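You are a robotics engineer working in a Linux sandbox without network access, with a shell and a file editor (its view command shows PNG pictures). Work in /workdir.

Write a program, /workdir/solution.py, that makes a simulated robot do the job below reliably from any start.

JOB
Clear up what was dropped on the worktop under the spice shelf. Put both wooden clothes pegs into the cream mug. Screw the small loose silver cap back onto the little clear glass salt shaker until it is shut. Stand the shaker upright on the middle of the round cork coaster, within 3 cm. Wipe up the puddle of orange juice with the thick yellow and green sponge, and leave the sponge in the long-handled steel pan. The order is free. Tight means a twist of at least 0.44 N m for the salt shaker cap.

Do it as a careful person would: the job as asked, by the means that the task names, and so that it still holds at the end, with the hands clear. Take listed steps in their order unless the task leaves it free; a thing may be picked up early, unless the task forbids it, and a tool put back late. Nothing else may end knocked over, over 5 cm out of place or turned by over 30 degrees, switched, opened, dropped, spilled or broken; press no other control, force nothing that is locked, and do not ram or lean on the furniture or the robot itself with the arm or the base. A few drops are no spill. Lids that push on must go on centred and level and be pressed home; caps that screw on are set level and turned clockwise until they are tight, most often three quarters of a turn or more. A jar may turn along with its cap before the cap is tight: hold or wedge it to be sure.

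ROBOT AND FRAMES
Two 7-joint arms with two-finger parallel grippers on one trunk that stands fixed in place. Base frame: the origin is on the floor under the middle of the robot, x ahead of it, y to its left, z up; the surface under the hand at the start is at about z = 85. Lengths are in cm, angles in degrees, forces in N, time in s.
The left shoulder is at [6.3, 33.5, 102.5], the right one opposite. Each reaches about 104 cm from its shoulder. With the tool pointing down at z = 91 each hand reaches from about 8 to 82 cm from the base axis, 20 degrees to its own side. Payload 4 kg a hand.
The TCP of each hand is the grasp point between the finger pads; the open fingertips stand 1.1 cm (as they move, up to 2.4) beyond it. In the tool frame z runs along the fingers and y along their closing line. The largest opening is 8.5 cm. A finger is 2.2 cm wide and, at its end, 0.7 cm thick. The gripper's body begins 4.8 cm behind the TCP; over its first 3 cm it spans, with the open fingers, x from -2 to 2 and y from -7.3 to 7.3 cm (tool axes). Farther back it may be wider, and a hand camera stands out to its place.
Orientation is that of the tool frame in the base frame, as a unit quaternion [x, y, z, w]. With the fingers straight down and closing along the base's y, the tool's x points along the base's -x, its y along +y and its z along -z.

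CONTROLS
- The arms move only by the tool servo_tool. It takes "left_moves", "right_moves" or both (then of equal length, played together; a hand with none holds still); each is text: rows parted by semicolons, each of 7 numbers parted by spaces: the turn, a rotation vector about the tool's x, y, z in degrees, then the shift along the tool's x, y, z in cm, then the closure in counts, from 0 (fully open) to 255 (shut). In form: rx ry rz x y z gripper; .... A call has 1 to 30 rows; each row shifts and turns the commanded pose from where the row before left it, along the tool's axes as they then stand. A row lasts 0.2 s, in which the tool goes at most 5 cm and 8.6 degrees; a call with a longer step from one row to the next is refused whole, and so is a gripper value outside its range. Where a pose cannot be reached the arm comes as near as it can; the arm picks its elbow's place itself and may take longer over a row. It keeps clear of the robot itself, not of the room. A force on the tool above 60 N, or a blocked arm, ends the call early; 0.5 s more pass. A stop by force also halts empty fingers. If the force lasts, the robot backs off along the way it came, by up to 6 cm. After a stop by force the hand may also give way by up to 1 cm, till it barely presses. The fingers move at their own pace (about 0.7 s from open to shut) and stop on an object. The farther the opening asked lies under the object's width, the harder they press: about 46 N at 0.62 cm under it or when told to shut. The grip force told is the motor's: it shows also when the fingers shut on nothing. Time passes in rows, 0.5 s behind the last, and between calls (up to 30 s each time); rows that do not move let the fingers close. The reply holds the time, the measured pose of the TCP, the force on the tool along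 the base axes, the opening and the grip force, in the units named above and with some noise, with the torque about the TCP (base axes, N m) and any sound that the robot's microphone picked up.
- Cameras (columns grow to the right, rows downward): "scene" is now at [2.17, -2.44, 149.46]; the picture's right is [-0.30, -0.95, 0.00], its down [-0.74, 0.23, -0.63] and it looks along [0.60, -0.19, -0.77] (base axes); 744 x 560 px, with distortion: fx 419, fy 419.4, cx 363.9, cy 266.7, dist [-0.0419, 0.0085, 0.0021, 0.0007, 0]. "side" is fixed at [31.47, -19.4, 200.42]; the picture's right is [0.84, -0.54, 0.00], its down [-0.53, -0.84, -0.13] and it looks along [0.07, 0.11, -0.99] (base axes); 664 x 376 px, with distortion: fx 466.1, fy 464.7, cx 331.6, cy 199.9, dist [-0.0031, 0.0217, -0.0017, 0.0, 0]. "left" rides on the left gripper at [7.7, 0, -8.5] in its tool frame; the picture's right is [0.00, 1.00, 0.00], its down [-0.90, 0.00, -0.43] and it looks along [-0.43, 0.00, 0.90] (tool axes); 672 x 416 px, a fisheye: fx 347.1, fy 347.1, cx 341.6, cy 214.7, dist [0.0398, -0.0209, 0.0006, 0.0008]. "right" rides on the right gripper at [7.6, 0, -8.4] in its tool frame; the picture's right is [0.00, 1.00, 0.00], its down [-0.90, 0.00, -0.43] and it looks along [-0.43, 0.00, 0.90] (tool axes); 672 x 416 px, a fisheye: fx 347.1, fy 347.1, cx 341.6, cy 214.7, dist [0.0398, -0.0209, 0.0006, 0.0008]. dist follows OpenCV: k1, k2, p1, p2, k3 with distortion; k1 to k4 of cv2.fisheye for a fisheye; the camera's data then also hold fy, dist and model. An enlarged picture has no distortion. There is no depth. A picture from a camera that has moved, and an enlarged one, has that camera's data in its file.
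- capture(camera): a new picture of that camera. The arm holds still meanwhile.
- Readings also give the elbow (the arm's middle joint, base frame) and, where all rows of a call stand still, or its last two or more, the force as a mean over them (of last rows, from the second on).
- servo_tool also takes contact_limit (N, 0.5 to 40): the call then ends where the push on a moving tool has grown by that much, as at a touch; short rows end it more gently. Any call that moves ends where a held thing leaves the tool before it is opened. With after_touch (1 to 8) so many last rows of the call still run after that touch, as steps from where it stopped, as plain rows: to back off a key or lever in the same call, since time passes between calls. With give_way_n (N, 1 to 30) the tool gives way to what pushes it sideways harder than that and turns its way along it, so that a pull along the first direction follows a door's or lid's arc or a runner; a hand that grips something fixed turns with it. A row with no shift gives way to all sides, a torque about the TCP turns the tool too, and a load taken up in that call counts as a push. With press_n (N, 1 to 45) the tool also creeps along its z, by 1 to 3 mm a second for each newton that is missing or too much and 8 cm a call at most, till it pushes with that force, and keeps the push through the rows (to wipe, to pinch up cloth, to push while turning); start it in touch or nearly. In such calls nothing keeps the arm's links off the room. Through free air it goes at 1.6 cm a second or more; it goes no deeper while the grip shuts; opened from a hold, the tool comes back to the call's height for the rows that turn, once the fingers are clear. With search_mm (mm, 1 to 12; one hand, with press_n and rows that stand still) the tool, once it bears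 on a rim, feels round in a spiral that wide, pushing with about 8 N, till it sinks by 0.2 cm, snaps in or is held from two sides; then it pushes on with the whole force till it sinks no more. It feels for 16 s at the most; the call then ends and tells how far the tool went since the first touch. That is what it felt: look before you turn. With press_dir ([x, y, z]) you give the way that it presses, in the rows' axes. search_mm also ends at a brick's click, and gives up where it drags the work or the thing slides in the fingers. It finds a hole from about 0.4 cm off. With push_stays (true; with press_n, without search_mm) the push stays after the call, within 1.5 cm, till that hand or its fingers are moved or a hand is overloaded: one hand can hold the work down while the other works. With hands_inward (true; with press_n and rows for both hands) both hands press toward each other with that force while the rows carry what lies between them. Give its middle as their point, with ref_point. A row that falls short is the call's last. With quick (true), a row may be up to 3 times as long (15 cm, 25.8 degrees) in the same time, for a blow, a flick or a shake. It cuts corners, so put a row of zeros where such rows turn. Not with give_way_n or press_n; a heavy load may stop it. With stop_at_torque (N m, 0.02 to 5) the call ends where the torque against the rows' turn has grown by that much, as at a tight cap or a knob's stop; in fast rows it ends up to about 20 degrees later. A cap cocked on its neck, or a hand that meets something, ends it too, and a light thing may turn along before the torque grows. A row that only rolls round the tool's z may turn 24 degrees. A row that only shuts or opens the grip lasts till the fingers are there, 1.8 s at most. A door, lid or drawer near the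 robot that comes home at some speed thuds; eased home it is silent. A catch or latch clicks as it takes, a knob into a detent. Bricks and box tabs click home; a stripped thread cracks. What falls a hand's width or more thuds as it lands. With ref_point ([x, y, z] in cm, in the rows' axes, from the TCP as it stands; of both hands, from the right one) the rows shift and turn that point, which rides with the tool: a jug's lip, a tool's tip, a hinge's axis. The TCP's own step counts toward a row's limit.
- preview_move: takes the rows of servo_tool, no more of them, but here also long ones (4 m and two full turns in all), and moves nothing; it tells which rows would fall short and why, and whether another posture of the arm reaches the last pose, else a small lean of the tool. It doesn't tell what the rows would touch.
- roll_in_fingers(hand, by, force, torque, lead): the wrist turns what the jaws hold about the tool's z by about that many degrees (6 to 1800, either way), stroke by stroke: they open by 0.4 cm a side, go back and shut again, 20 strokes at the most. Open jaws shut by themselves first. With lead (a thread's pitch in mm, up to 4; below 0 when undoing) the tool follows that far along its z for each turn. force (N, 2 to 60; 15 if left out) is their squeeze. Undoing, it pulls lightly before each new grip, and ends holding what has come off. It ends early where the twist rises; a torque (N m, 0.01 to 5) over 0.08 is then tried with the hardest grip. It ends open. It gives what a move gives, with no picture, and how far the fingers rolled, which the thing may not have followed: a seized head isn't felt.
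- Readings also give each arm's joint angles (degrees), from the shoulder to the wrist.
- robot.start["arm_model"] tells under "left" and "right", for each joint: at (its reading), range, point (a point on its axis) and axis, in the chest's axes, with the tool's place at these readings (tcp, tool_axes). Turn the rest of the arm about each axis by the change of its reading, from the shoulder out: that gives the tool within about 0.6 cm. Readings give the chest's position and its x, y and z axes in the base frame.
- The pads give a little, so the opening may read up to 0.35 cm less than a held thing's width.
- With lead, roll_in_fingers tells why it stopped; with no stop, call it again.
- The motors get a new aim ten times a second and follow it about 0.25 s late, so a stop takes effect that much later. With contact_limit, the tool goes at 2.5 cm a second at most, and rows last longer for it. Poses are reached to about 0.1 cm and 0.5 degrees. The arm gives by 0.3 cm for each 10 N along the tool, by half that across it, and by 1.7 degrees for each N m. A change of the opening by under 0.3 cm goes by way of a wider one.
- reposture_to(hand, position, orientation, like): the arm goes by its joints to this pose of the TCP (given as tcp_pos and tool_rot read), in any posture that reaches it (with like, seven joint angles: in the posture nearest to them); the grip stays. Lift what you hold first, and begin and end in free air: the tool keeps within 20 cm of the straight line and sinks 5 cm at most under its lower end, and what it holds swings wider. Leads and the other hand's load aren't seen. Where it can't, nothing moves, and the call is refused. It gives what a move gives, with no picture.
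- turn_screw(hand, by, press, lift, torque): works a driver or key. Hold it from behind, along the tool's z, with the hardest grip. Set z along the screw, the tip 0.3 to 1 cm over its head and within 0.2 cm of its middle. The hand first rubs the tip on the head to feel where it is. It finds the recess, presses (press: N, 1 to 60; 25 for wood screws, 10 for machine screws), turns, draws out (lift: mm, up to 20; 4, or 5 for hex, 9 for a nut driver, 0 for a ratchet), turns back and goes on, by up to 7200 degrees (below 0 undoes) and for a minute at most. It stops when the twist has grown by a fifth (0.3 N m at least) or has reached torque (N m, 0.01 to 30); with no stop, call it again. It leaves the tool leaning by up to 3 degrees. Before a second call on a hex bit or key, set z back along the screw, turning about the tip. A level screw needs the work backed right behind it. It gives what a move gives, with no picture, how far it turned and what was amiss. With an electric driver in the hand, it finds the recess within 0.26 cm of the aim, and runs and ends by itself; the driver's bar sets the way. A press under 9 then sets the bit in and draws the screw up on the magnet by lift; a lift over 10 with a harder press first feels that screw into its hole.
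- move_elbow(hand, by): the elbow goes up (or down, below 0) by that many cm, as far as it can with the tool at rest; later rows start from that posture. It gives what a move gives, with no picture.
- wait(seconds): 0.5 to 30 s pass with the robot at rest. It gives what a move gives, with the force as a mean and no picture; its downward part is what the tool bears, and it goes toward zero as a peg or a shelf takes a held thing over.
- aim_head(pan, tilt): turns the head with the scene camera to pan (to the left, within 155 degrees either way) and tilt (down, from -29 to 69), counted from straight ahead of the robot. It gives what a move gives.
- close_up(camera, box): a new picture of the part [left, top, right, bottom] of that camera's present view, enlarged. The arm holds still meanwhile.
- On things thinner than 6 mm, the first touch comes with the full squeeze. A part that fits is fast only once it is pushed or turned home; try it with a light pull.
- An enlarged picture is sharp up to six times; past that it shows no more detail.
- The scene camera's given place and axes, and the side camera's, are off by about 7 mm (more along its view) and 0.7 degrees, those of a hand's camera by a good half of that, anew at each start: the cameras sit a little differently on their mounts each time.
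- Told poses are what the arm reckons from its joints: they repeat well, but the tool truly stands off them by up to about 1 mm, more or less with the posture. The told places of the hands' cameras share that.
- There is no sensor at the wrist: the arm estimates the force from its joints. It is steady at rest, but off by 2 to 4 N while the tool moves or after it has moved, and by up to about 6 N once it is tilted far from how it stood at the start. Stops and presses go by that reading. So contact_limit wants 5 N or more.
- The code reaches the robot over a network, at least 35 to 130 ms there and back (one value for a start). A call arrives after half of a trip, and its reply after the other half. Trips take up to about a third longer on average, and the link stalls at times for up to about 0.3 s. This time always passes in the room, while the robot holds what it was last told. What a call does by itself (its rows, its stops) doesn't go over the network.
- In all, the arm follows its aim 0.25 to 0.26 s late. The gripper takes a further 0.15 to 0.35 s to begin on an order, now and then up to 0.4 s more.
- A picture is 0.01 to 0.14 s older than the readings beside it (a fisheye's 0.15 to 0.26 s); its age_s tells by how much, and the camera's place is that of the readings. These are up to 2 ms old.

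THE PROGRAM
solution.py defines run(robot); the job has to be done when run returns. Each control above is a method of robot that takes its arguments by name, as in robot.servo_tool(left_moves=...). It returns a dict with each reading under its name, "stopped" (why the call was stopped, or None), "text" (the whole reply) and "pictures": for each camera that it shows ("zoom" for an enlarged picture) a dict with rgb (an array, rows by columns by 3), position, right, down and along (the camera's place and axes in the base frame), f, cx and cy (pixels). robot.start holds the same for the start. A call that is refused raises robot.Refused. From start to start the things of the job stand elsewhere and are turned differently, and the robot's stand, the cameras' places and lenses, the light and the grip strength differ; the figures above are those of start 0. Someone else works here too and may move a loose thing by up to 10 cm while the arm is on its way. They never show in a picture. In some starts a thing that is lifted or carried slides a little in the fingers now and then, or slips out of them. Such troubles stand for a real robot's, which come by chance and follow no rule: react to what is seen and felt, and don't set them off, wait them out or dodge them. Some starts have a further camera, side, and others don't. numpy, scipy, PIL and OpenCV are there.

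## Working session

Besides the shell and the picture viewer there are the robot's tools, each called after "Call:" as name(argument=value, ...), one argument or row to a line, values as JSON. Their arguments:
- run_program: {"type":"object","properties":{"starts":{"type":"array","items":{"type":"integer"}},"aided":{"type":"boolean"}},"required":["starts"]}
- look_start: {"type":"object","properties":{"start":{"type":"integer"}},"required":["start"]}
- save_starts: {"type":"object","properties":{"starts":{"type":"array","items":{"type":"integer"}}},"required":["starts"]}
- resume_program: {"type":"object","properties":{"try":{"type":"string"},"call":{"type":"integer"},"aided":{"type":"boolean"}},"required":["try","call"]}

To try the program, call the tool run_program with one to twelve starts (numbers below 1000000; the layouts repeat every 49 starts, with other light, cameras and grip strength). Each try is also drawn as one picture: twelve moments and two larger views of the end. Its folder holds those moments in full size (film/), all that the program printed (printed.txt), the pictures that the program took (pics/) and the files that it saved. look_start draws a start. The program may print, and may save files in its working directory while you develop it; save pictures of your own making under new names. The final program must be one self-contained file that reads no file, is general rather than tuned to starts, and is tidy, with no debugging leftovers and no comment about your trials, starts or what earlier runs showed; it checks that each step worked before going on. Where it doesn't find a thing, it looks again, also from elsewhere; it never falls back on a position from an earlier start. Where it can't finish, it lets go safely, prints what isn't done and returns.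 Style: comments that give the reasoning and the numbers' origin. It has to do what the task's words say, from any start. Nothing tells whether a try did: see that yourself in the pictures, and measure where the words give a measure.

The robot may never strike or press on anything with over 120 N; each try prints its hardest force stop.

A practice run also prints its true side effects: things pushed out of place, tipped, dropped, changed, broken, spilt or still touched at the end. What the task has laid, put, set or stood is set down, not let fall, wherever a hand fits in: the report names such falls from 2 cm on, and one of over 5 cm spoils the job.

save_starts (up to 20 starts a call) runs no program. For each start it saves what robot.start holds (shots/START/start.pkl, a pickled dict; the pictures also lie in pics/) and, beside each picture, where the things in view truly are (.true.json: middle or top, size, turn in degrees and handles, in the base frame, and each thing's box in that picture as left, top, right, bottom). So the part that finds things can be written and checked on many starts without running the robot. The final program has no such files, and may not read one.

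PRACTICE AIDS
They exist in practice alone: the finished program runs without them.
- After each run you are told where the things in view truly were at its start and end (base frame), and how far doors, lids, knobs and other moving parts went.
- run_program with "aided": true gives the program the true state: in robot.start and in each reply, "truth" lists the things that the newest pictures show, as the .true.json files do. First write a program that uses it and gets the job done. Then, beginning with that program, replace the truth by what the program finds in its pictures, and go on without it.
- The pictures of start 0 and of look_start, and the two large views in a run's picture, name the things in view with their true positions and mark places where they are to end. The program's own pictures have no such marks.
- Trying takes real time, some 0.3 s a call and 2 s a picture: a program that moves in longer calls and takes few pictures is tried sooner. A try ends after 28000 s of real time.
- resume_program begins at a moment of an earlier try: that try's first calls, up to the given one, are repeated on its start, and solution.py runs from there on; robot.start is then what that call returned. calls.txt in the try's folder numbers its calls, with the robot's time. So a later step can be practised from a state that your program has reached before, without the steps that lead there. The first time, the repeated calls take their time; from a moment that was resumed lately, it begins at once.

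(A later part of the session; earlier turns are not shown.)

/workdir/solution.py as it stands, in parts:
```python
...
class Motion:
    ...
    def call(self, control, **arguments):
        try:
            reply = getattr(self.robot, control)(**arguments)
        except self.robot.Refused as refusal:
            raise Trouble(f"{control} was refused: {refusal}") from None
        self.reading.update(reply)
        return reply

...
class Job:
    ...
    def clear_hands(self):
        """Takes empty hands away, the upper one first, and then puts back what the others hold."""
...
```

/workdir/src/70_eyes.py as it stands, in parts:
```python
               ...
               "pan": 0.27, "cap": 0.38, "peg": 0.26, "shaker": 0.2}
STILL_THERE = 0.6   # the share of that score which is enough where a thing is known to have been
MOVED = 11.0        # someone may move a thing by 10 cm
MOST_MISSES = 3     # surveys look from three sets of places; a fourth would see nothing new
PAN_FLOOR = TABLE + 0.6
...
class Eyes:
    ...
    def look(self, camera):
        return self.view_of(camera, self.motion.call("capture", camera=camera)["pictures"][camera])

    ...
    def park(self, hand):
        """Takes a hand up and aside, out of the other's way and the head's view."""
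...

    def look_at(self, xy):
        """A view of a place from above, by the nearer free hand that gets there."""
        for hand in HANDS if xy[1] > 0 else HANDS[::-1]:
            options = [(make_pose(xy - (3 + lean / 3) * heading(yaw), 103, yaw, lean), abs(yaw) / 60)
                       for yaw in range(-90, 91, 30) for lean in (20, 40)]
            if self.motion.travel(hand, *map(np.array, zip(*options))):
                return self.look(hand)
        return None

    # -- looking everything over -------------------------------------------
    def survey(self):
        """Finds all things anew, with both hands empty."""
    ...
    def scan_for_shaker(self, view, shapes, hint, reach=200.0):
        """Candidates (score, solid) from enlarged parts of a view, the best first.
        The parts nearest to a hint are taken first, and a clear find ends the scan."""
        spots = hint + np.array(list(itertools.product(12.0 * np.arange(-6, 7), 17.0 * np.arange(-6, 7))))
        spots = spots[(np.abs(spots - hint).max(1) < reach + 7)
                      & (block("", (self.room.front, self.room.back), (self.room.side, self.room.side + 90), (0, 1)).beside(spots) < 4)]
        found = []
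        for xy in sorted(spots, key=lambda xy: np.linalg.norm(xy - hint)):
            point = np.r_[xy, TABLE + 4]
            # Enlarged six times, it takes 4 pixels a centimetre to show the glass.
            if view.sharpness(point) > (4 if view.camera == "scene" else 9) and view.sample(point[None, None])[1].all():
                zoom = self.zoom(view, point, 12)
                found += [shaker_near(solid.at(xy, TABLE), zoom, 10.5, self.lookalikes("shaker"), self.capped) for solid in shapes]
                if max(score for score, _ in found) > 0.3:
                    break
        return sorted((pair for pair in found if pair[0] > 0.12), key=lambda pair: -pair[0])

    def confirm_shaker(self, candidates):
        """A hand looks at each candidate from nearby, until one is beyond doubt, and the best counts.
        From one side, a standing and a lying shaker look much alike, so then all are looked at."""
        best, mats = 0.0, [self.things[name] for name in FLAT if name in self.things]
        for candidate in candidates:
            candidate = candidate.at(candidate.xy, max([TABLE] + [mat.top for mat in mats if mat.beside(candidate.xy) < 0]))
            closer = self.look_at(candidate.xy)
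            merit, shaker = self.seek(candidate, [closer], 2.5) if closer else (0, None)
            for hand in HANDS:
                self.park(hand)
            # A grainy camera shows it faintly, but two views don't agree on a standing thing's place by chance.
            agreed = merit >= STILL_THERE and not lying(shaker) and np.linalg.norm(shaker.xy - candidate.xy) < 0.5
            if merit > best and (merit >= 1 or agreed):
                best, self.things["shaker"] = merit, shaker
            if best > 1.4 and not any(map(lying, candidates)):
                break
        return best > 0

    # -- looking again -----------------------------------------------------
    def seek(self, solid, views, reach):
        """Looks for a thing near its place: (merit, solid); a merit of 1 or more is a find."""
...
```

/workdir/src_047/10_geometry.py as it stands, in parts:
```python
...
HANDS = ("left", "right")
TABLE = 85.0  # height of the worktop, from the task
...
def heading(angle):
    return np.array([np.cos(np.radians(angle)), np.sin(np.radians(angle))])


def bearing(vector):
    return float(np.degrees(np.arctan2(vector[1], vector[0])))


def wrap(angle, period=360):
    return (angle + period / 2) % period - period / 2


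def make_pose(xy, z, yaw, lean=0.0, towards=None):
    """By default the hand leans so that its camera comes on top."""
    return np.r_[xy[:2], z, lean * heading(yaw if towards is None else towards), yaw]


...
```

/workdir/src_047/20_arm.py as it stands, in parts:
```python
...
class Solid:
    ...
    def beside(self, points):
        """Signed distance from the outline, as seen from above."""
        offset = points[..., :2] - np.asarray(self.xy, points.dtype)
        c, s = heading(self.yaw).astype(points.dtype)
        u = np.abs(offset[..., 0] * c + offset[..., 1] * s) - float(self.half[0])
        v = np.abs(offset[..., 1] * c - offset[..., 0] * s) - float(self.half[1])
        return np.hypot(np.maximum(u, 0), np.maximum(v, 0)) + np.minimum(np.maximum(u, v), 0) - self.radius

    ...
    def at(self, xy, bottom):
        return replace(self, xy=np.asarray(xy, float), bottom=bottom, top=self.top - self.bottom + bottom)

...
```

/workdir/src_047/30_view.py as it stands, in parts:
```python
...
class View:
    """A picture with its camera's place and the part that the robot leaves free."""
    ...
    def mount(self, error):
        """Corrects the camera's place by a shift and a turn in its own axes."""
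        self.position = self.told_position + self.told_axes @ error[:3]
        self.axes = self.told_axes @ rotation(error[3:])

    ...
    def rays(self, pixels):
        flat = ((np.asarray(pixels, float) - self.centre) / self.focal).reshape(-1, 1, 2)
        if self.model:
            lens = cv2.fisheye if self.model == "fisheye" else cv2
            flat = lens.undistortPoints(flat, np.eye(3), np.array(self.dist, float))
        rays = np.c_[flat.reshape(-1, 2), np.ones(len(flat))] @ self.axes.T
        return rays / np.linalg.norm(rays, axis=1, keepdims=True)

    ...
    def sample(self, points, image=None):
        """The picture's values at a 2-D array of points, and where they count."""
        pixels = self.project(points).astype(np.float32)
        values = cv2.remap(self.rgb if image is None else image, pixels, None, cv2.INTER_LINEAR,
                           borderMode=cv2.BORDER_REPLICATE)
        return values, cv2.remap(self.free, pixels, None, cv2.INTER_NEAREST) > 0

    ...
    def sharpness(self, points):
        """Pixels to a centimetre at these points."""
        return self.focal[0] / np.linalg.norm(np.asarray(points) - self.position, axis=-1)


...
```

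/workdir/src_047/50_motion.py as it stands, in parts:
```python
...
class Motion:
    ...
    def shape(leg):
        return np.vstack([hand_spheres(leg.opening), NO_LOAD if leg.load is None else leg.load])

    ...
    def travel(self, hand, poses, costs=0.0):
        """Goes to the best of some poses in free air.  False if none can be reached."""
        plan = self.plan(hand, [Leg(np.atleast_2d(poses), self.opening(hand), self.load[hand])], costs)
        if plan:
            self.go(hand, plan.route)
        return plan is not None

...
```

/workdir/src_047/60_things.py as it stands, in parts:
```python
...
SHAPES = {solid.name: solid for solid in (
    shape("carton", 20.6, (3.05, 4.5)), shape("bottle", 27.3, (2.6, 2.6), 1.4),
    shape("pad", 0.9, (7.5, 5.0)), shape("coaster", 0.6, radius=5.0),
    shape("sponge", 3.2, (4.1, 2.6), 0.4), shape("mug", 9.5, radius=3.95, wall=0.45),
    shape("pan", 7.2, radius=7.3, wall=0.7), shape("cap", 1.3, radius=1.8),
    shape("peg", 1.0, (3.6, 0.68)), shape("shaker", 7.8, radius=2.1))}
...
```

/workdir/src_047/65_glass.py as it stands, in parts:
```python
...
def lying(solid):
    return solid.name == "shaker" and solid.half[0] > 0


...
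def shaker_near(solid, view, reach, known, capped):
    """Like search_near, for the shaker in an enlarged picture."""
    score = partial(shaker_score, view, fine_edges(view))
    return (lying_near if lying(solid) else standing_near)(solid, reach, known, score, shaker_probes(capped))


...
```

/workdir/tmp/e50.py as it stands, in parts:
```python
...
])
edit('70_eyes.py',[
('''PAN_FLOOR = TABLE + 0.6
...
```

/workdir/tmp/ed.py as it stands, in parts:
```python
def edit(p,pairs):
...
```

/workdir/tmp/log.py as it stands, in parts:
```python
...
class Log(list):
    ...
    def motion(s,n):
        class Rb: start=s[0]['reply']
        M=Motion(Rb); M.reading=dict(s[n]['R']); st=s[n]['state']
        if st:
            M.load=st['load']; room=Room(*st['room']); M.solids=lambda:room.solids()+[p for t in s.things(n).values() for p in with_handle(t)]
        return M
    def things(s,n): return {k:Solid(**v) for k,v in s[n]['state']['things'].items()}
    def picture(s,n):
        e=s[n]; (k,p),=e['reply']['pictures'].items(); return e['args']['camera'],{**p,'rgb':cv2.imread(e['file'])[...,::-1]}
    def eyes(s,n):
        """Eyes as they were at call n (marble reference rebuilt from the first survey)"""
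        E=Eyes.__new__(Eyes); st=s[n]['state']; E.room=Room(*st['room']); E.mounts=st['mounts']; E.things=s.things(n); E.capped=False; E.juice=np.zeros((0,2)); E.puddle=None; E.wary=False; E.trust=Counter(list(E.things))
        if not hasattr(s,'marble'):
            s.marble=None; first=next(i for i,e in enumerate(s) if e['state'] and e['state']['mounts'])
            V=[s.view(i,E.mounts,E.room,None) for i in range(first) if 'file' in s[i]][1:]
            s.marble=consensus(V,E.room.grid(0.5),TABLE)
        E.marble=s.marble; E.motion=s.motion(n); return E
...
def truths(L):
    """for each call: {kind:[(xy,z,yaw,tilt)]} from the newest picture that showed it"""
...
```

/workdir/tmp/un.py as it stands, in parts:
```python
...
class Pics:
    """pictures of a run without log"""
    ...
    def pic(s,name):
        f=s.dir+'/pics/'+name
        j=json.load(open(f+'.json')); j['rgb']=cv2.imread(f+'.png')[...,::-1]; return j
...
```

```bash
cd /workdir; ls shots | tr '\n' ' '; echo; cat tmp/t31.py; cat tmp/lib.py; cat src/20_arm.py; ls runs/050_start39 runs/050_start39/pics | head -60; head -60 runs/050_start39/calls.txt | cut -c1-150
```

```text
0 1 10 11 12 13 14 15 16 17 18 19 2 20 21 22 23 24 25 26 27 28 29 3 4 5 6 7 8 9 
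from surv import *
def job_at(L,n):
    J=Job.__new__(Job); J.motion=L.motion(n); J.eyes=L.eyes(n); J.eyes.motion=J.motion; J.motion.solids=J.eyes.solids; J.hands=Hands(J.motion,J.eyes); return J
def why(M,hand,legs,i):
    start,q=M.pose(hand),M.joints(hand); turns=M.unwound(hand,legs[0].poses)-legs[0].poses
    names=[s.name for s in M.solids()]+['other']
    for leg in legs:
        leg=replace(leg,poses=(leg.poses+turns)[i:i+1]); q2,g,sl=M.play(hand,q[None],start[None],leg,True); k=np.argsort(g[:,0])[:3]
        print('   ',leg.poses[0].round(1),[(names[j],round(float(g[j,0]),2)) for j in k],'slack',sl.round(1),q2[0].round(),'margin',leg.margin); q,start=q2[0],leg.poses[0]
if __name__=='__main__':
    L=Log('035_start26')
    for n in (179,183):
        J=job_at(L,n); J.eyes.things=L.things(n+1); M=J.motion; print(J.eyes.things['shaker'].xy)
        pl=M.plan
        def spy(hand,legs,costs=0,after=None):
            if n==183: why(M,hand,legs,2)
            return pl(hand,legs,costs,after)
        M.plan=spy
        p=J.plan_holder('left',J.eyes.things['shaker'].xy,np.zeros(48)); print(p and (p.option,p.cost))
    L=Log('035_start15'); J=job_at(L,180); M=J.motion; xy=J.eyes.things['shaker'].xy
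    costs=np.tile([0.0, 0.5], len(TURNS))
    for k in range(8):
        h=J.plan_holder('left',xy,costs,NO_LOAD)
        if not h: break
        p=J.plan_turner('right',xy,M.load['right'],M.body('left',h.joints,3.7)); print('holder',h.poses[1].round(),round(h.cost,1),p and (p.poses[0].round(),p.cost)); costs[h.option]=np.inf
import pickle,time,glob,json,sys,os
sys.path.insert(0,'/workdir/tmp')
for f in sorted(glob.glob('/workdir/src/[0-9]*.py')): exec(compile(open(f).read(),f,'exec'))
def start_views(i):
    s=pickle.load(open(f'/workdir/shots/{i}/start.pkl','rb'))
    sp=[]
    for h in HANDS:
        A=Arm(s['arm_model'][h],s['chest position'],s['chest axes'])
        c,r=A.spheres(np.array([s[h+'_joint angles']]),hand_spheres(8.53)); sp.append(np.c_[c[0],r])
    sp=np.vstack(sp)
    return s,{k:View(k,p,sp) for k,p in s['pictures'].items()}
def show(img,gain=1.5): return np.clip(img*gain,0,255).astype(np.uint8)[::-1,::-1]
def save(f,img): cv2.imwrite(f,np.ascontiguousarray(img[...,::-1]) if img.ndim==3 else img)
def tile(ims,cols):
    ims=[np.dstack([i]*3) if i.ndim==2 else i for i in ims]
    h=max(i.shape[0] for i in ims); w=max(i.shape[1] for i in ims)
    ims=[np.pad(i,((0,h-i.shape[0]+2),(0,w-i.shape[1]+2),(0,0))) for i in ims]
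    while len(ims)%cols: ims.append(np.zeros_like(ims[0]))
    return np.vstack([np.hstack(ims[k:k+cols]) for k in range(0,len(ims),cols)])
def load(run):
    D=pickle.load(open(f'/workdir/runs/{run}/data.pkl','rb'))
    for d in D: d['view']=View(d['cam'],d['pic'],d['spheres']+[0,0,0,0.4])
    return D
def true_things(D):
    T={}
    for d in D:
        for t in d['truth']:
            if 'centre' in t:
                L=T.setdefault(t['name'],[])
                if not any(np.linalg.norm(np.array(o['centre'])-t['centre'])<0.3 for o in L): L.append(t)
    return T
def crop(v,P,half,size=200,gain=None):
    u=v.project(np.array(P,float)); w=half*v.sharpness(P); s=size/(2*w)
    M=np.array([[s,0,size/2-s*u[0]],[0,s,size/2-s*u[1]]])
    im=cv2.warpAffine(v.rgb,M,(size,size),flags=cv2.INTER_CUBIC)
    g=gain or 110/max(im.mean(),10)
    return np.clip(im*min(g,4),0,255).astype(np.uint8)
def visible(v,P):
    return v.sample(np.array(P,float)[None,None])[1][0,0]
def prepared(run):
    D=load(run); room=Room.measure([d['view'] for d in D[:3]])
    S=[d['view'] for d in D if d['tag'] in('survey','scenezoom','park') or (d['tag']=='start' and d['cam']!='scene')]
    m=calibrate(S,room)
    for d in D:
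        if not any(d['view'] is v for v in S): d['view'].mount(m[d['cam']])
    return D,S,Room.measure(S),m
RUNS=sorted(os.path.basename(os.path.dirname(f)) for f in glob.glob('/workdir/runs/01[12]*/data.pkl'))
def cached(run):
    D=load(run); f=f'/workdir/runs/{run}/cal.pkl'
    if not os.path.exists(f):
        D,S,room,m=prepared(run); pickle.dump(([(d['view'].position,d['view'].axes) for d in D],room.back,room.side),open(f,'wb'))
    P,b,s=pickle.load(open(f,'rb'))
    for d,(p,a) in zip(D,P): d['view'].position,d['view'].axes=p,a
    return D,Room(b,s)
def centres(T):
    o={}
    for n,k in(('cap','salt shaker cap'),('coaster','coaster'),('mug','mug'),('pan','milk pan'),('shaker','salt shaker'),('sponge','sponge')):
        t=T[k][0]; c=np.array(t['centre'][:2])
        if n=='mug': c=c-1.9*heading(t['yaw'])
        if n=='pan': c=c-7.3*heading(t['yaw'])
        o[n]=(c,t.get('yaw',0) if n!='sponge' else bearing(np.array(t['corners'][1])-t['corners'][0]))
    return o
np.set_printoptions(precision=2,suppress=True,linewidth=170)
def balanced(run):
    D,room=cached(run); S=[d['view'] for d in D if d['tag'] in('survey','scenezoom')]
    g=room.grid(0.5)
    for v in S: v.balance(g)
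    ref=consensus(S,g,TABLE)
    for d in D: d['view'].balance(g,ref)
    return D,S,room
def opaque(S,room,pegs=True):
    g=room.grid(0.2); found=[]
    for n in('carton','bottle','pad','coaster','sponge','mug','pan','cap')+(('peg','peg') if pegs else ()):
        kn=[replace(f,half=(f.half[0]+10,f.half[1]+1),xy=f.xy+[10,0],wall=0) if f.name in('carton','bottle') else replace(f,wall=0) for f in found]
        if n=='peg': kn.append(Solid('j',np.array([room.back-22.3,room.side+54]),86,radius=4))
        sc,s=search(n,S,g,known=kn); sc2,s=refine(s,S,known=kn); found.append(s)
    return found
def opaque_cached(run,S,room):
    f=f'/workdir/runs/{run}/opq.pkl'
    if not os.path.exists(f): pickle.dump([vars(s) for s in opaque(S,room)],open(f,'wb'))
    return [Solid(**d) for d in pickle.load(open(f,'rb'))]
def opaque(S,room,pegs=True):
    g=room.grid(0.2); found=[]
    for n in('carton','bottle','pad','coaster','sponge','mug','pan','cap')+(('peg 1','peg 2') if pegs else ()):
        kn=[replace(f,half=(f.half[0]+10,f.half[1]+1),xy=f.xy+[10,0],wall=0) if f.name in('carton','bottle') else replace(f,wall=0) for f in found]
        if 'peg' in n: kn.append(Solid('j',np.array([room.back-22.3,room.side+54]),86,radius=4))
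        sc,s=search(n,S,g,kn); sc2,s=search_near(s,S,0.8,kn)
        if n in HANDLES: s.yaw=handle_bearing(s,S)[1]
        found.append(s)
    return found


# ---------------------------------------------------------------------------
# The robot's shape and kinematics
# ---------------------------------------------------------------------------

FULL_OPENING = 8.53  # as read with the gripper at 0 counts; it is linear down to 255


def counts_for(opening):
    return int(np.clip(round(255 * (1 - opening / FULL_OPENING)), 0, 255))


def tip_reach(opening):
    """How far the fingertips stand beyond the TCP.  The fingers swing on
    5.75 cm links, which gives the stated 1.1 cm when open and 2.4 near shut."""
    return np.sqrt(5.75 ** 2 - (3.7 - (FULL_OPENING - opening) / 2) ** 2) - 3.3


def hand_spheres(opening):
    """Spheres (x, y, z, radius; tool frame) that fill the hand: the task's
    measures of fingers, body and camera, and the wrist as pictures show it."""
    tip, pad = tip_reach(opening), opening / 2
    knuckle = pad + 2.55
    side = [(0.7, pad + 0.4, tip - back, 0.42) for back in (0.4, 1.2, 2.1, 3.0)]
    side += [(0.5, pad + 0.9, tip - 2.9, 0.65), (1.2, pad + 0.8, tip - 4.45, 0.85),
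             (0.8, knuckle, tip - 5.1, 0.8), (1.2, (pad + 2.1) / 2, (tip - 12.2) / 2, 0.95)]
    spheres = [(sx * x, sy * y, z, r) for x, y, z, r in side for sx in (-1, 1) for sy in (-1, 1)]
    for sy in (-1, 1):
        spheres += [(0, sy * (knuckle + 5.4) / 2, -5.6, 1.3), (0, sy * (4.4 + pad / 3), -7.8, 1.6),
                    (0, sy * 2.0, -8.4, 2.5), (5.4, sy * 2.4, -15.5, 2.7)]
    spheres += [(7.7, 0, -8.5, 2.1), (5.0, 0, -10.5, 1.8), (-3.7, 0, -12.0, 1.5),
                (0, 0, -11.5, 3.9), (0, 0, -15.0, 4.4), (0, 0, -19.0, 4.5),
                (0, 0, -23.0, 4.5), (0, 0, -27.0, 5.0)]
    return np.array(spheres, float)


class Arm:
    """Kinematics from robot.start["arm_model"], for many postures at once."""

    # Spheres along shoulder - elbow - wrist: (link, share of its length, radius).
    LINKS = ([(0, s, 5.6) for s in (0.15, 0.3, 0.45, 0.6, 0.75, 0.88)] + [(1, 0.0, 7.0)]
             + [(1, s, 5.3) for s in (0.2, 0.4, 0.6, 0.8)] + [(1, 1.0, 5.8)])
    # The arm picks its elbow's place itself, up to 2.5 cm from where follow() puts it.
    ELBOW_DOUBT = np.array([2.5 * (1 - share if link else share) for link, share, _ in LINKS], np.float32)

    def __init__(self, model, chest_position, chest_axes):
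        chest = np.array(chest_axes, float)
        self.at = np.array(model["at"], float)
        self.range = np.array(model["range"], float)
        self.points = np.array(model["point"]) @ chest + chest_position
        self.tcp = np.array(model["tcp"]) @ chest + chest_position
        self.tool = (np.array(model["tool_axes"]) @ chest).T
        axes = np.array(model["axis"]) @ chest
        self.axes = axes / np.linalg.norm(axes, axis=1, keepdims=True)
        self.cross = np.array([np.cross(np.eye(3), axis) for axis in self.axes])
        self.shoulder = self.points[1]

    def forward(self, joints):
        """For (n, 7) angles: joint points, joint axes, tool axes and TCP."""
        angles = np.radians(joints - self.at)[..., None, None]
        turns = np.eye(3) + np.sin(angles) * self.cross + (1 - np.cos(angles)) * (self.cross @ self.cross)
        total = np.broadcast_to(np.eye(3), (len(joints), 3, 3))
        points, axes = [np.broadcast_to(self.points[0], (len(joints), 3))], []
        for i, link in enumerate(np.diff(np.vstack([self.points, self.tcp]), axis=0)):
            axes.append(total @ self.axes[i])
            total = total @ turns[:, i]
            points.append(points[-1] + total @ link)
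        return np.stack(points[:7], 1), np.stack(axes, 1), total @ self.tool, points[7]

    def follow(self, joints, tool, tcp, rounds=2):
        """Moves the joints to the given tool poses by the least change, which is
        how servo_tool places the elbow while no joint is at its limit."""
        for _ in range(rounds):
            points, axes, now, at = self.forward(joints)
            # Metres and radians weigh the same.
            jacobian = np.concatenate([np.cross(axes, at[:, None] - points) / 100, axes], 2)
            error = np.concatenate([(tcp - at) / 100, np.cross(now, tool, axis=1).sum(2) / 2], 1)
            normal = jacobian.transpose(0, 2, 1) @ jacobian + 1e-4 * np.eye(6)
            joints = joints + np.degrees(jacobian @ np.linalg.solve(normal, error[..., None]))[..., 0]
        return joints

    def spheres(self, joints, hand):
        """Centres (n, m, 3) and radii (m) of the hand's spheres and the links'."""
        points, _, tool, tcp = self.forward(joints)
        bones = points[:, [1, 3, 5]]
        links = [bones[:, i] + share * (bones[:, i + 1] - bones[:, i]) for i, share, _ in self.LINKS]
        centres = np.concatenate([tcp[:, None] + hand[:, :3] @ tool.transpose(0, 2, 1), np.stack(links, 1)], 1)
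        return centres, np.r_[hand[:, 3], [radius for _, _, radius in self.LINKS]]

    def slack(self, joints):
        """Degrees to the nearest joint limit.  An elbow that is nearly straight
        counts as one, for the arm then has no reach left."""
        room = np.minimum(joints - self.range[:, 0], self.range[:, 1] - joints)
        return np.minimum(room.min(-1), joints[..., 3] - 12)

    def elbow_up(self, pose):
        """The posture for a pose with the elbow straight above the arm's line
        and the wrist furthest from its limits."""
        tool, tcp = axes_of(pose)[None], pose[None, :3]
        wrist = tcp[0] - 31 * tool[0, :, 2] - self.shoulder  # joint 6 lies 31 cm behind the TCP
        seeds = np.array([[bearing(wrist) * self.axes[0, 2], 15, 0, 85, 0, 70, roll] for roll in (-120, 0, 120)], float)
        for _ in range(25):
            seeds = self.follow(seeds, tool, tcp, 1)
            seeds[:, 0] -= 0.5 * seeds[:, 2]  # trade the upper arm's twist for the first joint
            seeds[:, 2] *= 0.5
        seeds = wrap(self.follow(seeds, tool, tcp, 4))
        return seeds[np.argmax(self.slack(seeds) - 100 * np.linalg.norm(self.forward(seeds)[3] - tcp, axis=1))]


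# ---------------------------------------------------------------------------
# Obstacles
# ---------------------------------------------------------------------------

@dataclass
class Solid:
    """An upright prism over a rounded rectangle; with a wall, only its rim."""
    name: str
    xy: np.ndarray
    top: float
    half: tuple = (0.0, 0.0)
    radius: float = 0.0
    yaw: float = 0.0
    wall: float = 0.0
    bottom: float = 0.0

    def beside(self, points):
        """Signed distance from the outline, as seen from above."""
        offset = points[..., :2] - np.asarray(self.xy, points.dtype)
        c, s = heading(self.yaw).astype(points.dtype)
        u = np.abs(offset[..., 0] * c + offset[..., 1] * s) - float(self.half[0])
        v = np.abs(offset[..., 1] * c - offset[..., 0] * s) - float(self.half[1])
        return np.hypot(np.maximum(u, 0), np.maximum(v, 0)) + np.minimum(np.maximum(u, v), 0) - self.radius

    def distance(self, points):
        flat = self.beside(points)
        if self.wall:
            flat = np.maximum(flat, -flat - self.wall)
        rise = np.maximum(points[..., 2] - float(self.top), float(self.bottom) - points[..., 2])
        return np.hypot(np.maximum(flat, 0), np.maximum(rise, 0)) + np.minimum(np.maximum(flat, rise), 0)

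    def at(self, xy, bottom):
        return replace(self, xy=np.asarray(xy, float), bottom=bottom, top=self.top - self.bottom + bottom)

    def filling(self):
        """Spheres (x, y, z, radius) that fill the solid."""
        extent = np.r_[np.add(self.half, self.radius), (self.top - self.bottom) / 2]
        size = extent.min()
        ticks = [np.linspace(-span, span, int(np.ceil(1.4 * span / size)) + 1) for span in extent - size]
        centres = np.array(list(itertools.product(*ticks))) @ rotation([0, 0, -self.yaw])
        centres += np.r_[self.xy, (self.top + self.bottom) / 2]
        centres = centres[self.beside(centres) < 0.2 - size]
        return np.c_[centres, np.full(len(centres), size)]


def block(name, x, y, z):
    return Solid(name, np.array([np.mean(x), np.mean(y)]), z[1], (np.ptp(x) / 2, np.ptp(y) / 2), bottom=z[0])
runs/050_start39:
calls.txt
film
film.png
pics
printed.txt
solution.py

runs/050_start39/pics:
000_left.json
000_left.png
000_right.json
000_right.png
000_scene.json
000_scene.png
000_side.json
000_side.png
007_scene.json
007_scene.png
008_zoom.json
008_zoom.png
009_zoom.json
009_zoom.png
010_zoom.json
010_zoom.png
011_zoom.json
011_zoom.png
012_zoom.json
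012_zoom.png
013_zoom.json
013_zoom.png
015_right.json
015_right.png
017_right.json
017_right.png
020_right.json
020_right.png
022_right.json
022_right.png
024_right.json
024_right.png
027_right.json
027_right.png
030_left.json
030_left.png
033_left.json
033_left.png
035_left.json
035_left.png
037_left.json
037_left.png
040_left.json
040_left.png
042_left.json
042_left.png
044_zoom.json
044_zoom.png
046_zoom.json
046_zoom.png
047_zoom.json
1 6.6 s servo_tool
2 8.8 s reposture_to
3 14.8 s servo_tool
4 15.9 s aim_head
5 16.0 s capture
6 16.1 s close_up
7 16.2 s close_up
8 16.4 s close_up
9 16.5 s close_up
10 16.6 s close_up
11 16.7 s close_up
12 18.0 s servo_tool
13 18.0 s capture
14 19.5 s servo_tool
15 19.6 s capture
16 21.0 s servo_tool
17 21.2 s capture
18 23.6 s servo_tool
19 23.7 s capture
20 25.2 s servo_tool
21 25.3 s capture
22 26.9 s servo_tool
23 27.0 s capture
24 29.4 s servo_tool
25 31.2 s servo_tool
26 31.3 s capture
27 32.7 s servo_tool
28 32.8 s capture
29 34.3 s servo_tool
30 34.4 s capture
31 36.6 s servo_tool
32 36.8 s capture
33 38.3 s servo_tool
34 38.4 s capture
35 39.8 s servo_tool
36 39.9 s capture
37 42.9 s servo_tool
38 57.4 s close_up
39 57.8 s close_up
40 58.3 s close_up
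41 58.7 s close_up
42 61.8 s servo_tool
43 61.8 s capture
44 62.0 s close_up
45 63.2 s servo_tool
46 65.8 s servo_tool
47 66.8 s servo_tool
48 67.8 s servo_tool
49 68.0 s capture
50 68.1 s close_up
51 68.2 s close_up
52 68.4 s close_up
53 68.5 s close_up
54 68.6 s close_up
55 68.7 s close_up
56 70.2 s servo_tool
57 70.2 s capture
58 71.7 s servo_tool
59 71.8 s capture
60 73.2 s servo_tool
```

```bash
cd /workdir/tmp; export OMP_NUM_THREADS=1; cat > t60.py <<'E'
from un import *
P=Pics('050_start46')
print([n for n in P.names if int(n.split('_')[0])<100])
for n in P.names:
    k=int(n.split('_')[0])
    if 'zoom' in n and 40<k<100:
        p=P.pic(n); v=View('x',p,np.zeros((1,4))); r=v.rays(np.array(v.rgb.shape[1::-1])/2)[0]; c=v.position+r*(89-v.position[2])/r[2]
        s,f=shaker_near(SHAPES['shaker'].at(c[:2],TABLE),v,10.5,[],False); print(n,v.position.round(),c.round(1),round(v.sharpness(c),1),round(s,3),f and f.xy.round(1),flush=True)
E
time python3 t60.py; cat surv.py; cat ../src/30_view.py
```

```text
['000_scene', '000_left', '000_right', '000_side', '008_scene', '009_zoom', '010_zoom', '011_zoom', '012_zoom', '013_zoom', '014_zoom', '016_right', '018_right', '020_right', '023_right', '025_right', '027_right', '031_left', '033_left', '035_left', '038_left', '040_left', '043_left', '045_zoom', '047_zoom', '048_zoom', '049_zoom', '050_zoom', '051_zoom', '052_zoom', '053_zoom', '054_zoom', '057_left', '058_zoom', '063_right', '064_zoom', '069_right', '070_zoom', '071_zoom', '072_zoom', '073_zoom', '074_zoom', '075_zoom', '076_zoom', '078_right', '079_zoom', '085_right', '086_zoom', '091_right', '092_zoom']
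045_zoom [  2.  -1. 149.] [40.3  9.7 89. ] 31.3 0.179 [37.   0.7]
047_zoom [  2.  -1. 149.] [28.5  9.6 89. ] 31.2 0.196 [22.7 10.6]
048_zoom [  2.  -1. 149.] [40.6 -7.2 89. ] 31.3 0.174 [37.   0.7]
049_zoom [  2.  -1. 149.] [40.1 26.2 89. ] 30.5 0.087 [31.1 32.1]
050_zoom [  2.  -1. 149.] [28.8 -7.2 89. ] 31.4 0.281 [ 20.9 -14.6]
051_zoom [  2.  -1. 149.] [28.4 26.2 89. ] 30.6 0.098 [23.3 32.1]
052_zoom [  2.  -1. 149.] [ 40.7 -23.9  89. ] 31.2 0.099 [ 34.3 -32. ]
053_zoom [  2.  -1. 149.] [ 28.9 -24.   89. ] 31.2 0.182 [ 20.8 -14.3]
054_zoom [  2.  -1. 149.] [ 29.  -40.8  89. ] 30.6 0.166 [ 23.2 -41.4]
058_zoom [ 26.  10. 113.] [31.2  7.1 89. ] 37.9 0.238 [40.3  8.5]
064_zoom [ 27.  -6. 114.] [31.8 -2.2 89. ] 38.4 0.25 [29.8  3.9]
070_zoom [ 52. -35. 117.] [ 40.8 -21.6  89. ] 22.8 0.185 [ 50.4 -12.4]
071_zoom [ 52. -35. 117.] [ 53.  -20.2  89. ] 18.1 0.172 [ 54.3 -12.6]
072_zoom [ 52. -35. 117.] [ 40.6 -41.3  89. ] 25.7 0.123 [ 30.2 -45.6]
073_zoom [ 52. -35. 117.] [ 27.5 -41.2  89. ] 24.8 0.281 [ 27.  -47.4]
074_zoom [ 52. -35. 117.] [ 51.5 -42.2  89. ] 22.0 0.202 [ 60.4 -45.1]
075_zoom [ 52. -35. 117.] [ 40.8 -60.2  89. ] 16.2 0.086 [ 30.7 -52.6]
076_zoom [ 52. -35. 117.] [ 54.6 -58.   89. ] 13.7 0.116 [ 57.5 -47.7]
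079_zoom [ 35. -31. 114.] [ 40.9 -30.3  89. ] 37.3 0.217 [ 39.7 -30.1]
086_zoom [ 49. -14. 114.] [ 54.8 -12.9  89. ] 38.3 0.168 [50.7 -9.2]
092_zoom [ 34. -31. 114.] [ 40.7 -30.3  89. ] 37.2 0.221 [ 36.7 -26.5]
# survey views of a logged run: list of (first call, last call, views)
from log import *
def surveys(L):
    E=L.eyes(len(L)-1); out=[]; cur=[]
    for n,e in enumerate(L):
        if 'file' in e and 'survey' in e['stack'] and 'find_open_shaker' not in e['stack'] and 'find_shut_shaker' not in e['stack']:
            if e['name']=='capture' and e['args']['camera']=='scene':
                cur=[]; out.append(cur)
            cur.append(n)
    return E,[s for s in out if len(s)>8]
def views_of(L,E,calls): return [L.view(n,E.mounts,E.room,E.marble) for n in calls]


# ---------------------------------------------------------------------------
# Pictures and maps
# ---------------------------------------------------------------------------

class Grid:
    """A map of a level patch: rows run along x, columns along y."""

    def __init__(self, x, y, step):
        self.step = step
        self.x, self.y = np.arange(x[0], x[1], step), np.arange(y[0], y[1], step)
        self.xy = np.stack(np.meshgrid(self.x, self.y, indexing="ij"), -1)

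    @classmethod
    def around(cls, xy, reach, step):
        return cls((xy[0] - reach, xy[0] + reach), (xy[1] - reach, xy[1] + reach), step)

    def at_height(self, z):
        return np.dstack([self.xy, np.full(self.xy.shape[:2], z)]).astype(np.float32)

    def place(self, cell):
        return np.array([self.x[0], self.y[0]]) + self.step * np.asarray(cell)

    def cell(self, xy):
        return (np.asarray(xy) - [self.x[0], self.y[0]]) / self.step


class View:
    """A picture with its camera's place and the part that the robot leaves free."""

    def __init__(self, camera, picture, robot_spheres):
        self.camera = camera
        self.rgb = np.asarray(picture["rgb"], np.float32)
        self.model, self.dist = picture.get("model"), picture.get("dist")
        self.focal = np.array([picture["f"], picture.get("fy", picture["f"])])
        self.centre = np.array([picture["cx"], picture["cy"]])
        self.told_position = np.array(picture["position"], float)
        axes = np.array([picture["right"], picture["down"], picture["along"]], float).T
        self.told_axes = Rotation.from_matrix(axes).as_matrix()
        self.mount(np.zeros(6))
        self.free = self.clear_of(robot_spheres)
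        self.tone = None

    def mount(self, error):
        """Corrects the camera's place by a shift and a turn in its own axes."""
        self.position = self.told_position + self.told_axes @ error[:3]
        self.axes = self.told_axes @ rotation(error[3:])

    def project(self, points):
        local = (np.asarray(points) - self.position) @ self.axes
        flat = local[..., :2] / np.maximum(local[..., 2:], 1e-3)
        square = (flat ** 2).sum(-1, keepdims=True)
        if self.model == "fisheye":
            radius = np.sqrt(square) + 1e-9
            angle = np.arctan(radius)
            flat = flat * angle * np.polyval(np.r_[self.dist[::-1], 1], angle ** 2) / radius
        elif self.model:
            k1, k2, p1, p2, k3 = self.dist
            square = np.minimum(square, 4)  # the polynomial folds back far outside the picture
            flat = (flat * np.polyval([k3, k2, k1, 1], square) + square * [p2, p1]
                    + 2 * flat * (flat @ [p2, p1])[..., None])
        return flat * self.focal + self.centre

    def rays(self, pixels):
        flat = ((np.asarray(pixels, float) - self.centre) / self.focal).reshape(-1, 1, 2)
        if self.model:
            lens = cv2.fisheye if self.model == "fisheye" else cv2
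            flat = lens.undistortPoints(flat, np.eye(3), np.array(self.dist, float))
        rays = np.c_[flat.reshape(-1, 2), np.ones(len(flat))] @ self.axes.T
        return rays / np.linalg.norm(rays, axis=1, keepdims=True)

    def clear_of(self, spheres):
        """Mask of the pixels whose rays miss all the spheres."""
        height, width = self.rgb.shape[:2]
        coarse = np.stack(np.meshgrid(np.arange(2, width, 4), np.arange(2, height, 4)), -1)
        offsets = spheres[:, :3] - self.position
        ranges = np.linalg.norm(offsets, axis=1)
        outside = ranges > spheres[:, 3] + 0.3
        cones = np.sqrt(ranges[outside] ** 2 - spheres[outside, 3] ** 2)
        hidden = (self.rays(coarse) @ offsets[outside].T > cones).any(1).reshape(coarse.shape[:2])
        hidden = cv2.dilate(hidden.astype(np.uint8), np.ones((3, 3), np.uint8))
        free = 1 - cv2.resize(hidden, (width, height), interpolation=cv2.INTER_NEAREST)
        free[:3], free[-3:], free[:, :3], free[:, -3:] = 0, 0, 0, 0
        return free

    def sample(self, points, image=None):
        """The picture's values at a 2-D array of points, and where they count."""
        pixels = self.project(points).astype(np.float32)
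        values = cv2.remap(self.rgb if image is None else image, pixels, None, cv2.INTER_LINEAR,
                           borderMode=cv2.BORDER_REPLICATE)
        return values, cv2.remap(self.free, pixels, None, cv2.INTER_NEAREST) > 0

    def balance(self, grid, reference=None):
        """Takes out exposure and colour cast: the logarithms of the colours are
        counted from those of the marble.  Sets the picture's tone, which is
        (red over green, green over blue, brightness)."""
        logs = np.log(self.rgb + 4)
        tone = np.dstack([logs[..., 0] - logs[..., 1], logs[..., 1] - logs[..., 2], logs.mean(2)])
        values, seen = self.sample(grid.at_height(TABLE), tone)
        if reference is not None:
            values, seen = values - reference, seen & np.isfinite(reference[..., 0])
        self.tone = tone - np.median(values[seen] if seen.any() else tone.reshape(-1, 3), axis=0)

    def sharpness(self, points):
        """Pixels to a centimetre at these points."""
        return self.focal[0] / np.linalg.norm(np.asarray(points) - self.position, axis=-1)


def blur(image, sigma):
    return cv2.GaussianBlur(np.asarray(image, np.float32), (0, 0), sigma)


def ramp(value, low, high):
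    """0 up to low, 1 from high on (or the other way round, if high is the smaller)."""
    return np.clip((value - low) / (high - low), 0, 1)


def consensus(views, grid, z):
    """The median tone that the views show at a height, or NaN where none sees it.
    What truly lies at this height stays sharp, while all else is smeared out."""
    points, tones = grid.at_height(z), []
    for view in views:
        tone, seen = view.sample(points, view.tone)
        tones.append(np.where(seen[..., None], tone, np.nan))
    return middle(tones)


def middle(maps):
    """The median over a list of maps, passing over NaN; faster than numpy's own."""
    ranked = np.sort(np.array(maps, np.float32), axis=0)
    count = np.isfinite(ranked).sum(0)[None]
    return (np.take_along_axis(ranked, np.maximum(count - 1, 0) // 2, 0)[0]
            + np.take_along_axis(ranked, count // 2, 0)[0]) / 2


def edge_field(views, grid, z):
    """The edges that the views agree on at a height: their strength, up to 1, times
    the cosine and sine of twice their normal's angle, so that the sign of the
    contrast doesn't matter.  NaN where no view sees."""
    points, total, count = grid.at_height(z), 0, 0
    for view in views:
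        light, seen = view.sample(points, view.tone[..., 2])
        gx, gy = np.gradient(blur(light, max(0.7, 0.07 / grid.step)), grid.step)
        total += np.dstack([gx * gx - gy * gy, 2 * gx * gy]) * (seen / (gx * gx + gy * gy + 0.25))[..., None]
        count += seen
    return np.where(count[..., None] > 0, total / np.maximum(count, min(len(views), 3))[..., None], np.nan)


def average(field, kernel):
    """A map's mean under a kernel at every place, over the cells that were seen;
    NaN where those are less than 40 % of it."""
    seen = np.isfinite(field)
    kernel = kernel.astype(np.float32)
    total = cv2.filter2D(np.where(seen, field, 0).astype(np.float32), -1, kernel, borderType=cv2.BORDER_CONSTANT)
    cover = cv2.filter2D(seen.astype(np.float32), -1, np.abs(kernel), borderType=cv2.BORDER_CONSTANT)
    return np.where(cover > 0.4 * np.abs(kernel).sum(), total / np.maximum(cover, 1e-6), np.nan)


def kernel_points(reach, step):
    ticks = step * np.arange(-int(reach / step), int(reach / step) + 1)
    return np.stack(np.meshgrid(ticks, ticks, indexing="ij"), -1)
real	0m7.947s
user	0m7.442s
sys	0m0.252s
```

```bash
cd /workdir/tmp; export OMP_NUM_THREADS=1; cat > t61.py <<'E'
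from un import *
from log import *
P=Pics('050_start46')
for n in ('058_zoom','064_zoom','079_zoom','086_zoom','092_zoom'):
    p=P.pic(n); v=View('x',p,np.zeros((1,4))); r=v.rays(np.array(v.rgb.shape[1::-1])/2)[0]; c=v.position+r*(89-v.position[2])/r[2]
    s,f=shaker_near(SHAPES['shaker'].at(c[:2],TABLE+0.6*(n[:3] in('079','092'))),v,2.5,[],False); print(n,c.round(1),round(s/0.2,2),f and f.xy.round(1),flush=True)
for run in sorted(os.path.basename(os.path.dirname(f)) for f in glob.glob('/workdir/runs/0[34]*/log.pkl')):
    if run[:3] not in('035','047','031'): continue
    try:
        L=Log(run); TT=truths(L); o=[]
        for n,e in enumerate(L):
            if e['name']=='close_up' and 'confirm_shaker' in e['stack'] and n<120 and 'file' in e:
                cam,p=L.picture(n); v=View(cam,p,np.zeros((1,4))); 
                m=next(x['state']['mounts'] for x in L[n:] if x['state'] and x['state']['mounts']); v.mount(m[cam])
                r=v.rays(np.array(v.rgb.shape[1::-1])/2)[0]; c=v.position+r*(89-v.position[2])/r[2]
                s,f=shaker_near(SHAPES['shaker'].at(c[:2],TABLE),v,2.5,[],False); t=TT[n].get('shaker')
                o.append('%.2f(%s)'%(s/0.2,'%.1f'%np.linalg.norm(t[0][0]-f.xy) if t and f else '?'))
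        print(run,*o,flush=True)
    except Exception as x: print(run,'err',x)
E
time python3 t61.py
```

```text
058_zoom [31.2  7.1 89. ] 0.61 [33.6  8.1]
064_zoom [31.8 -2.2 89. ] 0.89 [29.6  0.1]
079_zoom [ 40.9 -30.3  89. ] 1.1 [ 39.2 -30. ]
086_zoom [ 54.8 -12.9  89. ] 0.3 [ 52.5 -15.4]
092_zoom [ 40.7 -30.3  89. ] 1.04 [ 39.4 -29.9]
031_start10
031_start11
031_start12
031_start15
031_start16
031_start25
031_start26
031_start27
031_start29
031_start7
031_start8
031_start9
035_start10
035_start11
035_start13
035_start14
035_start15
035_start16
035_start17
035_start18
035_start19
035_start25
035_start26
035_start27
047_start20 1.03(0.1) 0.64(19.9)
047_start21 2.19(0.3) 2.18(0.1)
047_start22 2.46(0.2)
047_start23 1.81(0.1)
047_start24 2.14(0.2)
047_start28 2.30(0.1) 2.45(0.1)
047_start3 1.98(0.2)
047_start58 1.49(0.2)
047_start61 1.46(0.1) 0.39(33.1) 0.43(29.6) 1.63(0.0)
047_start63 1.23(0.3) 1.50(0.2)
047_start64 2.11(0.4)
047_start75 1.80(0.1)
real	0m8.132s
user	0m7.550s
sys	0m0.524s
```

```bash
cd /workdir/tmp; cp -r ../src ../src_050; python3 - <<'E'
from ed import edit
edit('70_eyes.py',[
('''STILL_THERE = 0.6   # the share of that score which is enough where a thing is known to have been
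''','''STILL_THERE = 0.6   # the share of that score which is enough where a thing is known to have been
BEYOND_DOUBT = 1.4  # the share for one view of the glass; the rim of the cork coaster reaches 1.1
'''),
('''    def look_at(self, xy):
        """A view of a place from above, by the nearer free hand that gets there."""
        for hand in HANDS if xy[1] > 0 else HANDS[::-1]:
            options = [(make_pose(xy - (3 + lean / 3) * heading(yaw), 103, yaw, lean), abs(yaw) / 60)
                       for yaw in range(-90, 91, 30) for lean in (20, 40)]
            if self.motion.travel(hand, *map(np.array, zip(*options))):
                return self.look(hand)
        return None
''','''    def look_at(self, xy, earlier):
        """A view of a place from above, by the nearer hand that gets there, and
        from another side than the earlier views."""
        sides = np.array([bearing(xy - view.position[:2]) for view in earlier])
        options = [(make_pose(xy - (3 + lean / 3) * heading(yaw), 103, yaw, lean), abs(yaw) / 60)
                   for yaw in range(-120, 121, 30) for lean in (20, 40) if (np.abs(wrap(sides - yaw)) > 45).all()]
        for hand in HANDS if xy[1] > 0 else HANDS[::-1]:
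            if self.motion.travel(hand, *map(np.array, zip(*options))):
                return self.look(hand)
        return None
'''),
('''            # Enlarged six times, it takes 4 pixels a centimetre to show the glass.
            if view.sharpness(point) > (4 if view.camera == "scene" else 9) and view.sample(point[None, None])[1].all():
''','''            # The head sees the whole worktop about equally well; a hand takes only what is near it.
            if (view.camera == "scene" or view.sharpness(point) > 9) and view.sample(point[None, None])[1].all():
'''),
(('''            candidate = candidate.at(candidate.xy, max([TABLE]''','''        return best > 0
'''),'''            foot = max([TABLE] + [mat.top for mat in mats if mat.beside(candidate.xy) < 0])
            merit, shaker = self.inspect(candidate.at(candidate.xy, foot))
            if merit > best:
                best, self.things["shaker"] = merit, shaker
            if best > BEYOND_DOUBT and not any(map(lying, candidates)):
                break
        return best > 0

    def inspect(self, candidate):
        """(merit, shaker), or (0, None).  A grainy camera shows the glass no better than chance
        edges of cork or marble fit its outline, but those don't agree on a place from two sides."""
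        views, faint = [], []
        while len(views) < (3 if faint else 1):
            view = self.look_at(candidate.xy, views)
            if view is None:
                return next((pair for pair in faint if pair[0] >= 1 and len(views) == 1), (0, None))
            views.append(view)
            merit, shaker = self.seek(candidate, [view], 2.5)
            for hand in HANDS:
                self.park(hand)
            if merit < STILL_THERE:
                continue
            agreeing = [pair for pair in faint if np.linalg.norm(pair[1].xy - shaker.xy) < (1.0 if lying(shaker) else 0.5)]
            if merit > BEYOND_DOUBT or agreeing:
                return max(agreeing + [(merit, shaker)], key=lambda pair: pair[0])
            faint.append((merit, shaker))
        return 0, None
'''),
])
E
cat ed.py; cd ..; grep -n "def confirm_shaker" -A42 src/70_eyes.py; grep -n "look_at" src/*.py; cat build.sh
```

```text
def edit(p,pairs):
    p='/workdir/src/'+p; s=open(p).read()
    for a,b in pairs:
        if isinstance(a,tuple):
            i=s.index(a[0]); j=s.index(a[1],i) if a[1] else len(s); s=s[:i]+b+s[j:]
        else:
            assert s.count(a)==1,(p,a,s.count(a)); s=s.replace(a,b)
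    open(p,'w').write(s)
271:    def confirm_shaker(self, candidates):
272-        """A hand looks at each candidate from nearby, until one is beyond doubt, and the best counts.
273-        From one side, a standing and a lying shaker look much alike, so then all are looked at."""
274-        best, mats = 0.0, [self.things[name] for name in FLAT if name in self.things]
275-        for candidate in candidates:
276-            foot = max([TABLE] + [mat.top for mat in mats if mat.beside(candidate.xy) < 0])
277-            merit, shaker = self.inspect(candidate.at(candidate.xy, foot))
278-            if merit > best:
279-                best, self.things["shaker"] = merit, shaker
280-            if best > BEYOND_DOUBT and not any(map(lying, candidates)):
281-                break
282-        return best > 0
283-
284-    def inspect(self, candidate):
285-        """(merit, shaker), or (0, None).  A grainy camera shows the glass no better than chance
286-        edges of cork or marble fit its outline, but those don't agree on a place from two sides."""
287-        views, faint = [], []
288-        while len(views) < (3 if faint else 1):
289-            view = self.look_at(candidate.xy, views)
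290-            if view is None:
291-                return next((pair for pair in faint if pair[0] >= 1 and len(views) == 1), (0, None))
292-            views.append(view)
293-            merit, shaker = self.seek(candidate, [view], 2.5)
294-            for hand in HANDS:
295-                self.park(hand)
296-            if merit < STILL_THERE:
297-                continue
298-            agreeing = [pair for pair in faint if np.linalg.norm(pair[1].xy - shaker.xy) < (1.0 if lying(shaker) else 0.5)]
299-            if merit > BEYOND_DOUBT or agreeing:
300-                return max(agreeing + [(merit, shaker)], key=lambda pair: pair[0])
301-            faint.append((merit, shaker))
302-        return 0, None
303-        return best > 0
304-
305-    # -- looking again -----------------------------------------------------
306-
307-    def seek(self, solid, views, reach):
308-        """Looks for a thing near its place: (merit, solid); a merit of 1 or more is a find."""
309-        kind, known = kind_of(solid.name), self.lookalikes(solid.name)
310-        if kind == "shaker" and self.capped and not lying(solid):
311-            score, cap = search_near(SHAPES["cap"].at(solid.xy, solid.top - 1.3), views, reach, known)
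312-            return score / LEAST_SCORE["cap"], cap and solid.at(cap.xy, solid.bottom)
313-        if kind == "shaker" and reach > 3:
src/70_eyes.py:116:    def look_at(self, xy, earlier):
src/70_eyes.py:289:            view = self.look_at(candidate.xy, views)
#!/bin/sh
cd /workdir && cat src/[0-9]*.py > solution.py
if [ "$1" = dev ]; then cat dev/spy.py >> solution.py; fi
python3 -c "import ast;ast.parse(open('solution.py').read())" && wc solution.py
```

```bash
cd /workdir/tmp; python3 - <<'E'
from ed import edit
edit('70_eyes.py',[('''        return 0, None
        return best > 0
''','''        return 0, None
''')])
E
cd ..; ./build.sh dev; cat >> solution.py <<'E'
_LIMIT = 0
def _look_over(self):
    self.clear_hands(); self.eyes.survey(); self.motion.call("wait", seconds=0.5)
    print("misses", dict(self.eyes.misses), {k: v.xy.round(1).tolist() for k, v in self.eyes.things.items()})
Job.look_over = _look_over
E
```

```text
  2397  15142 124476 solution.py
```

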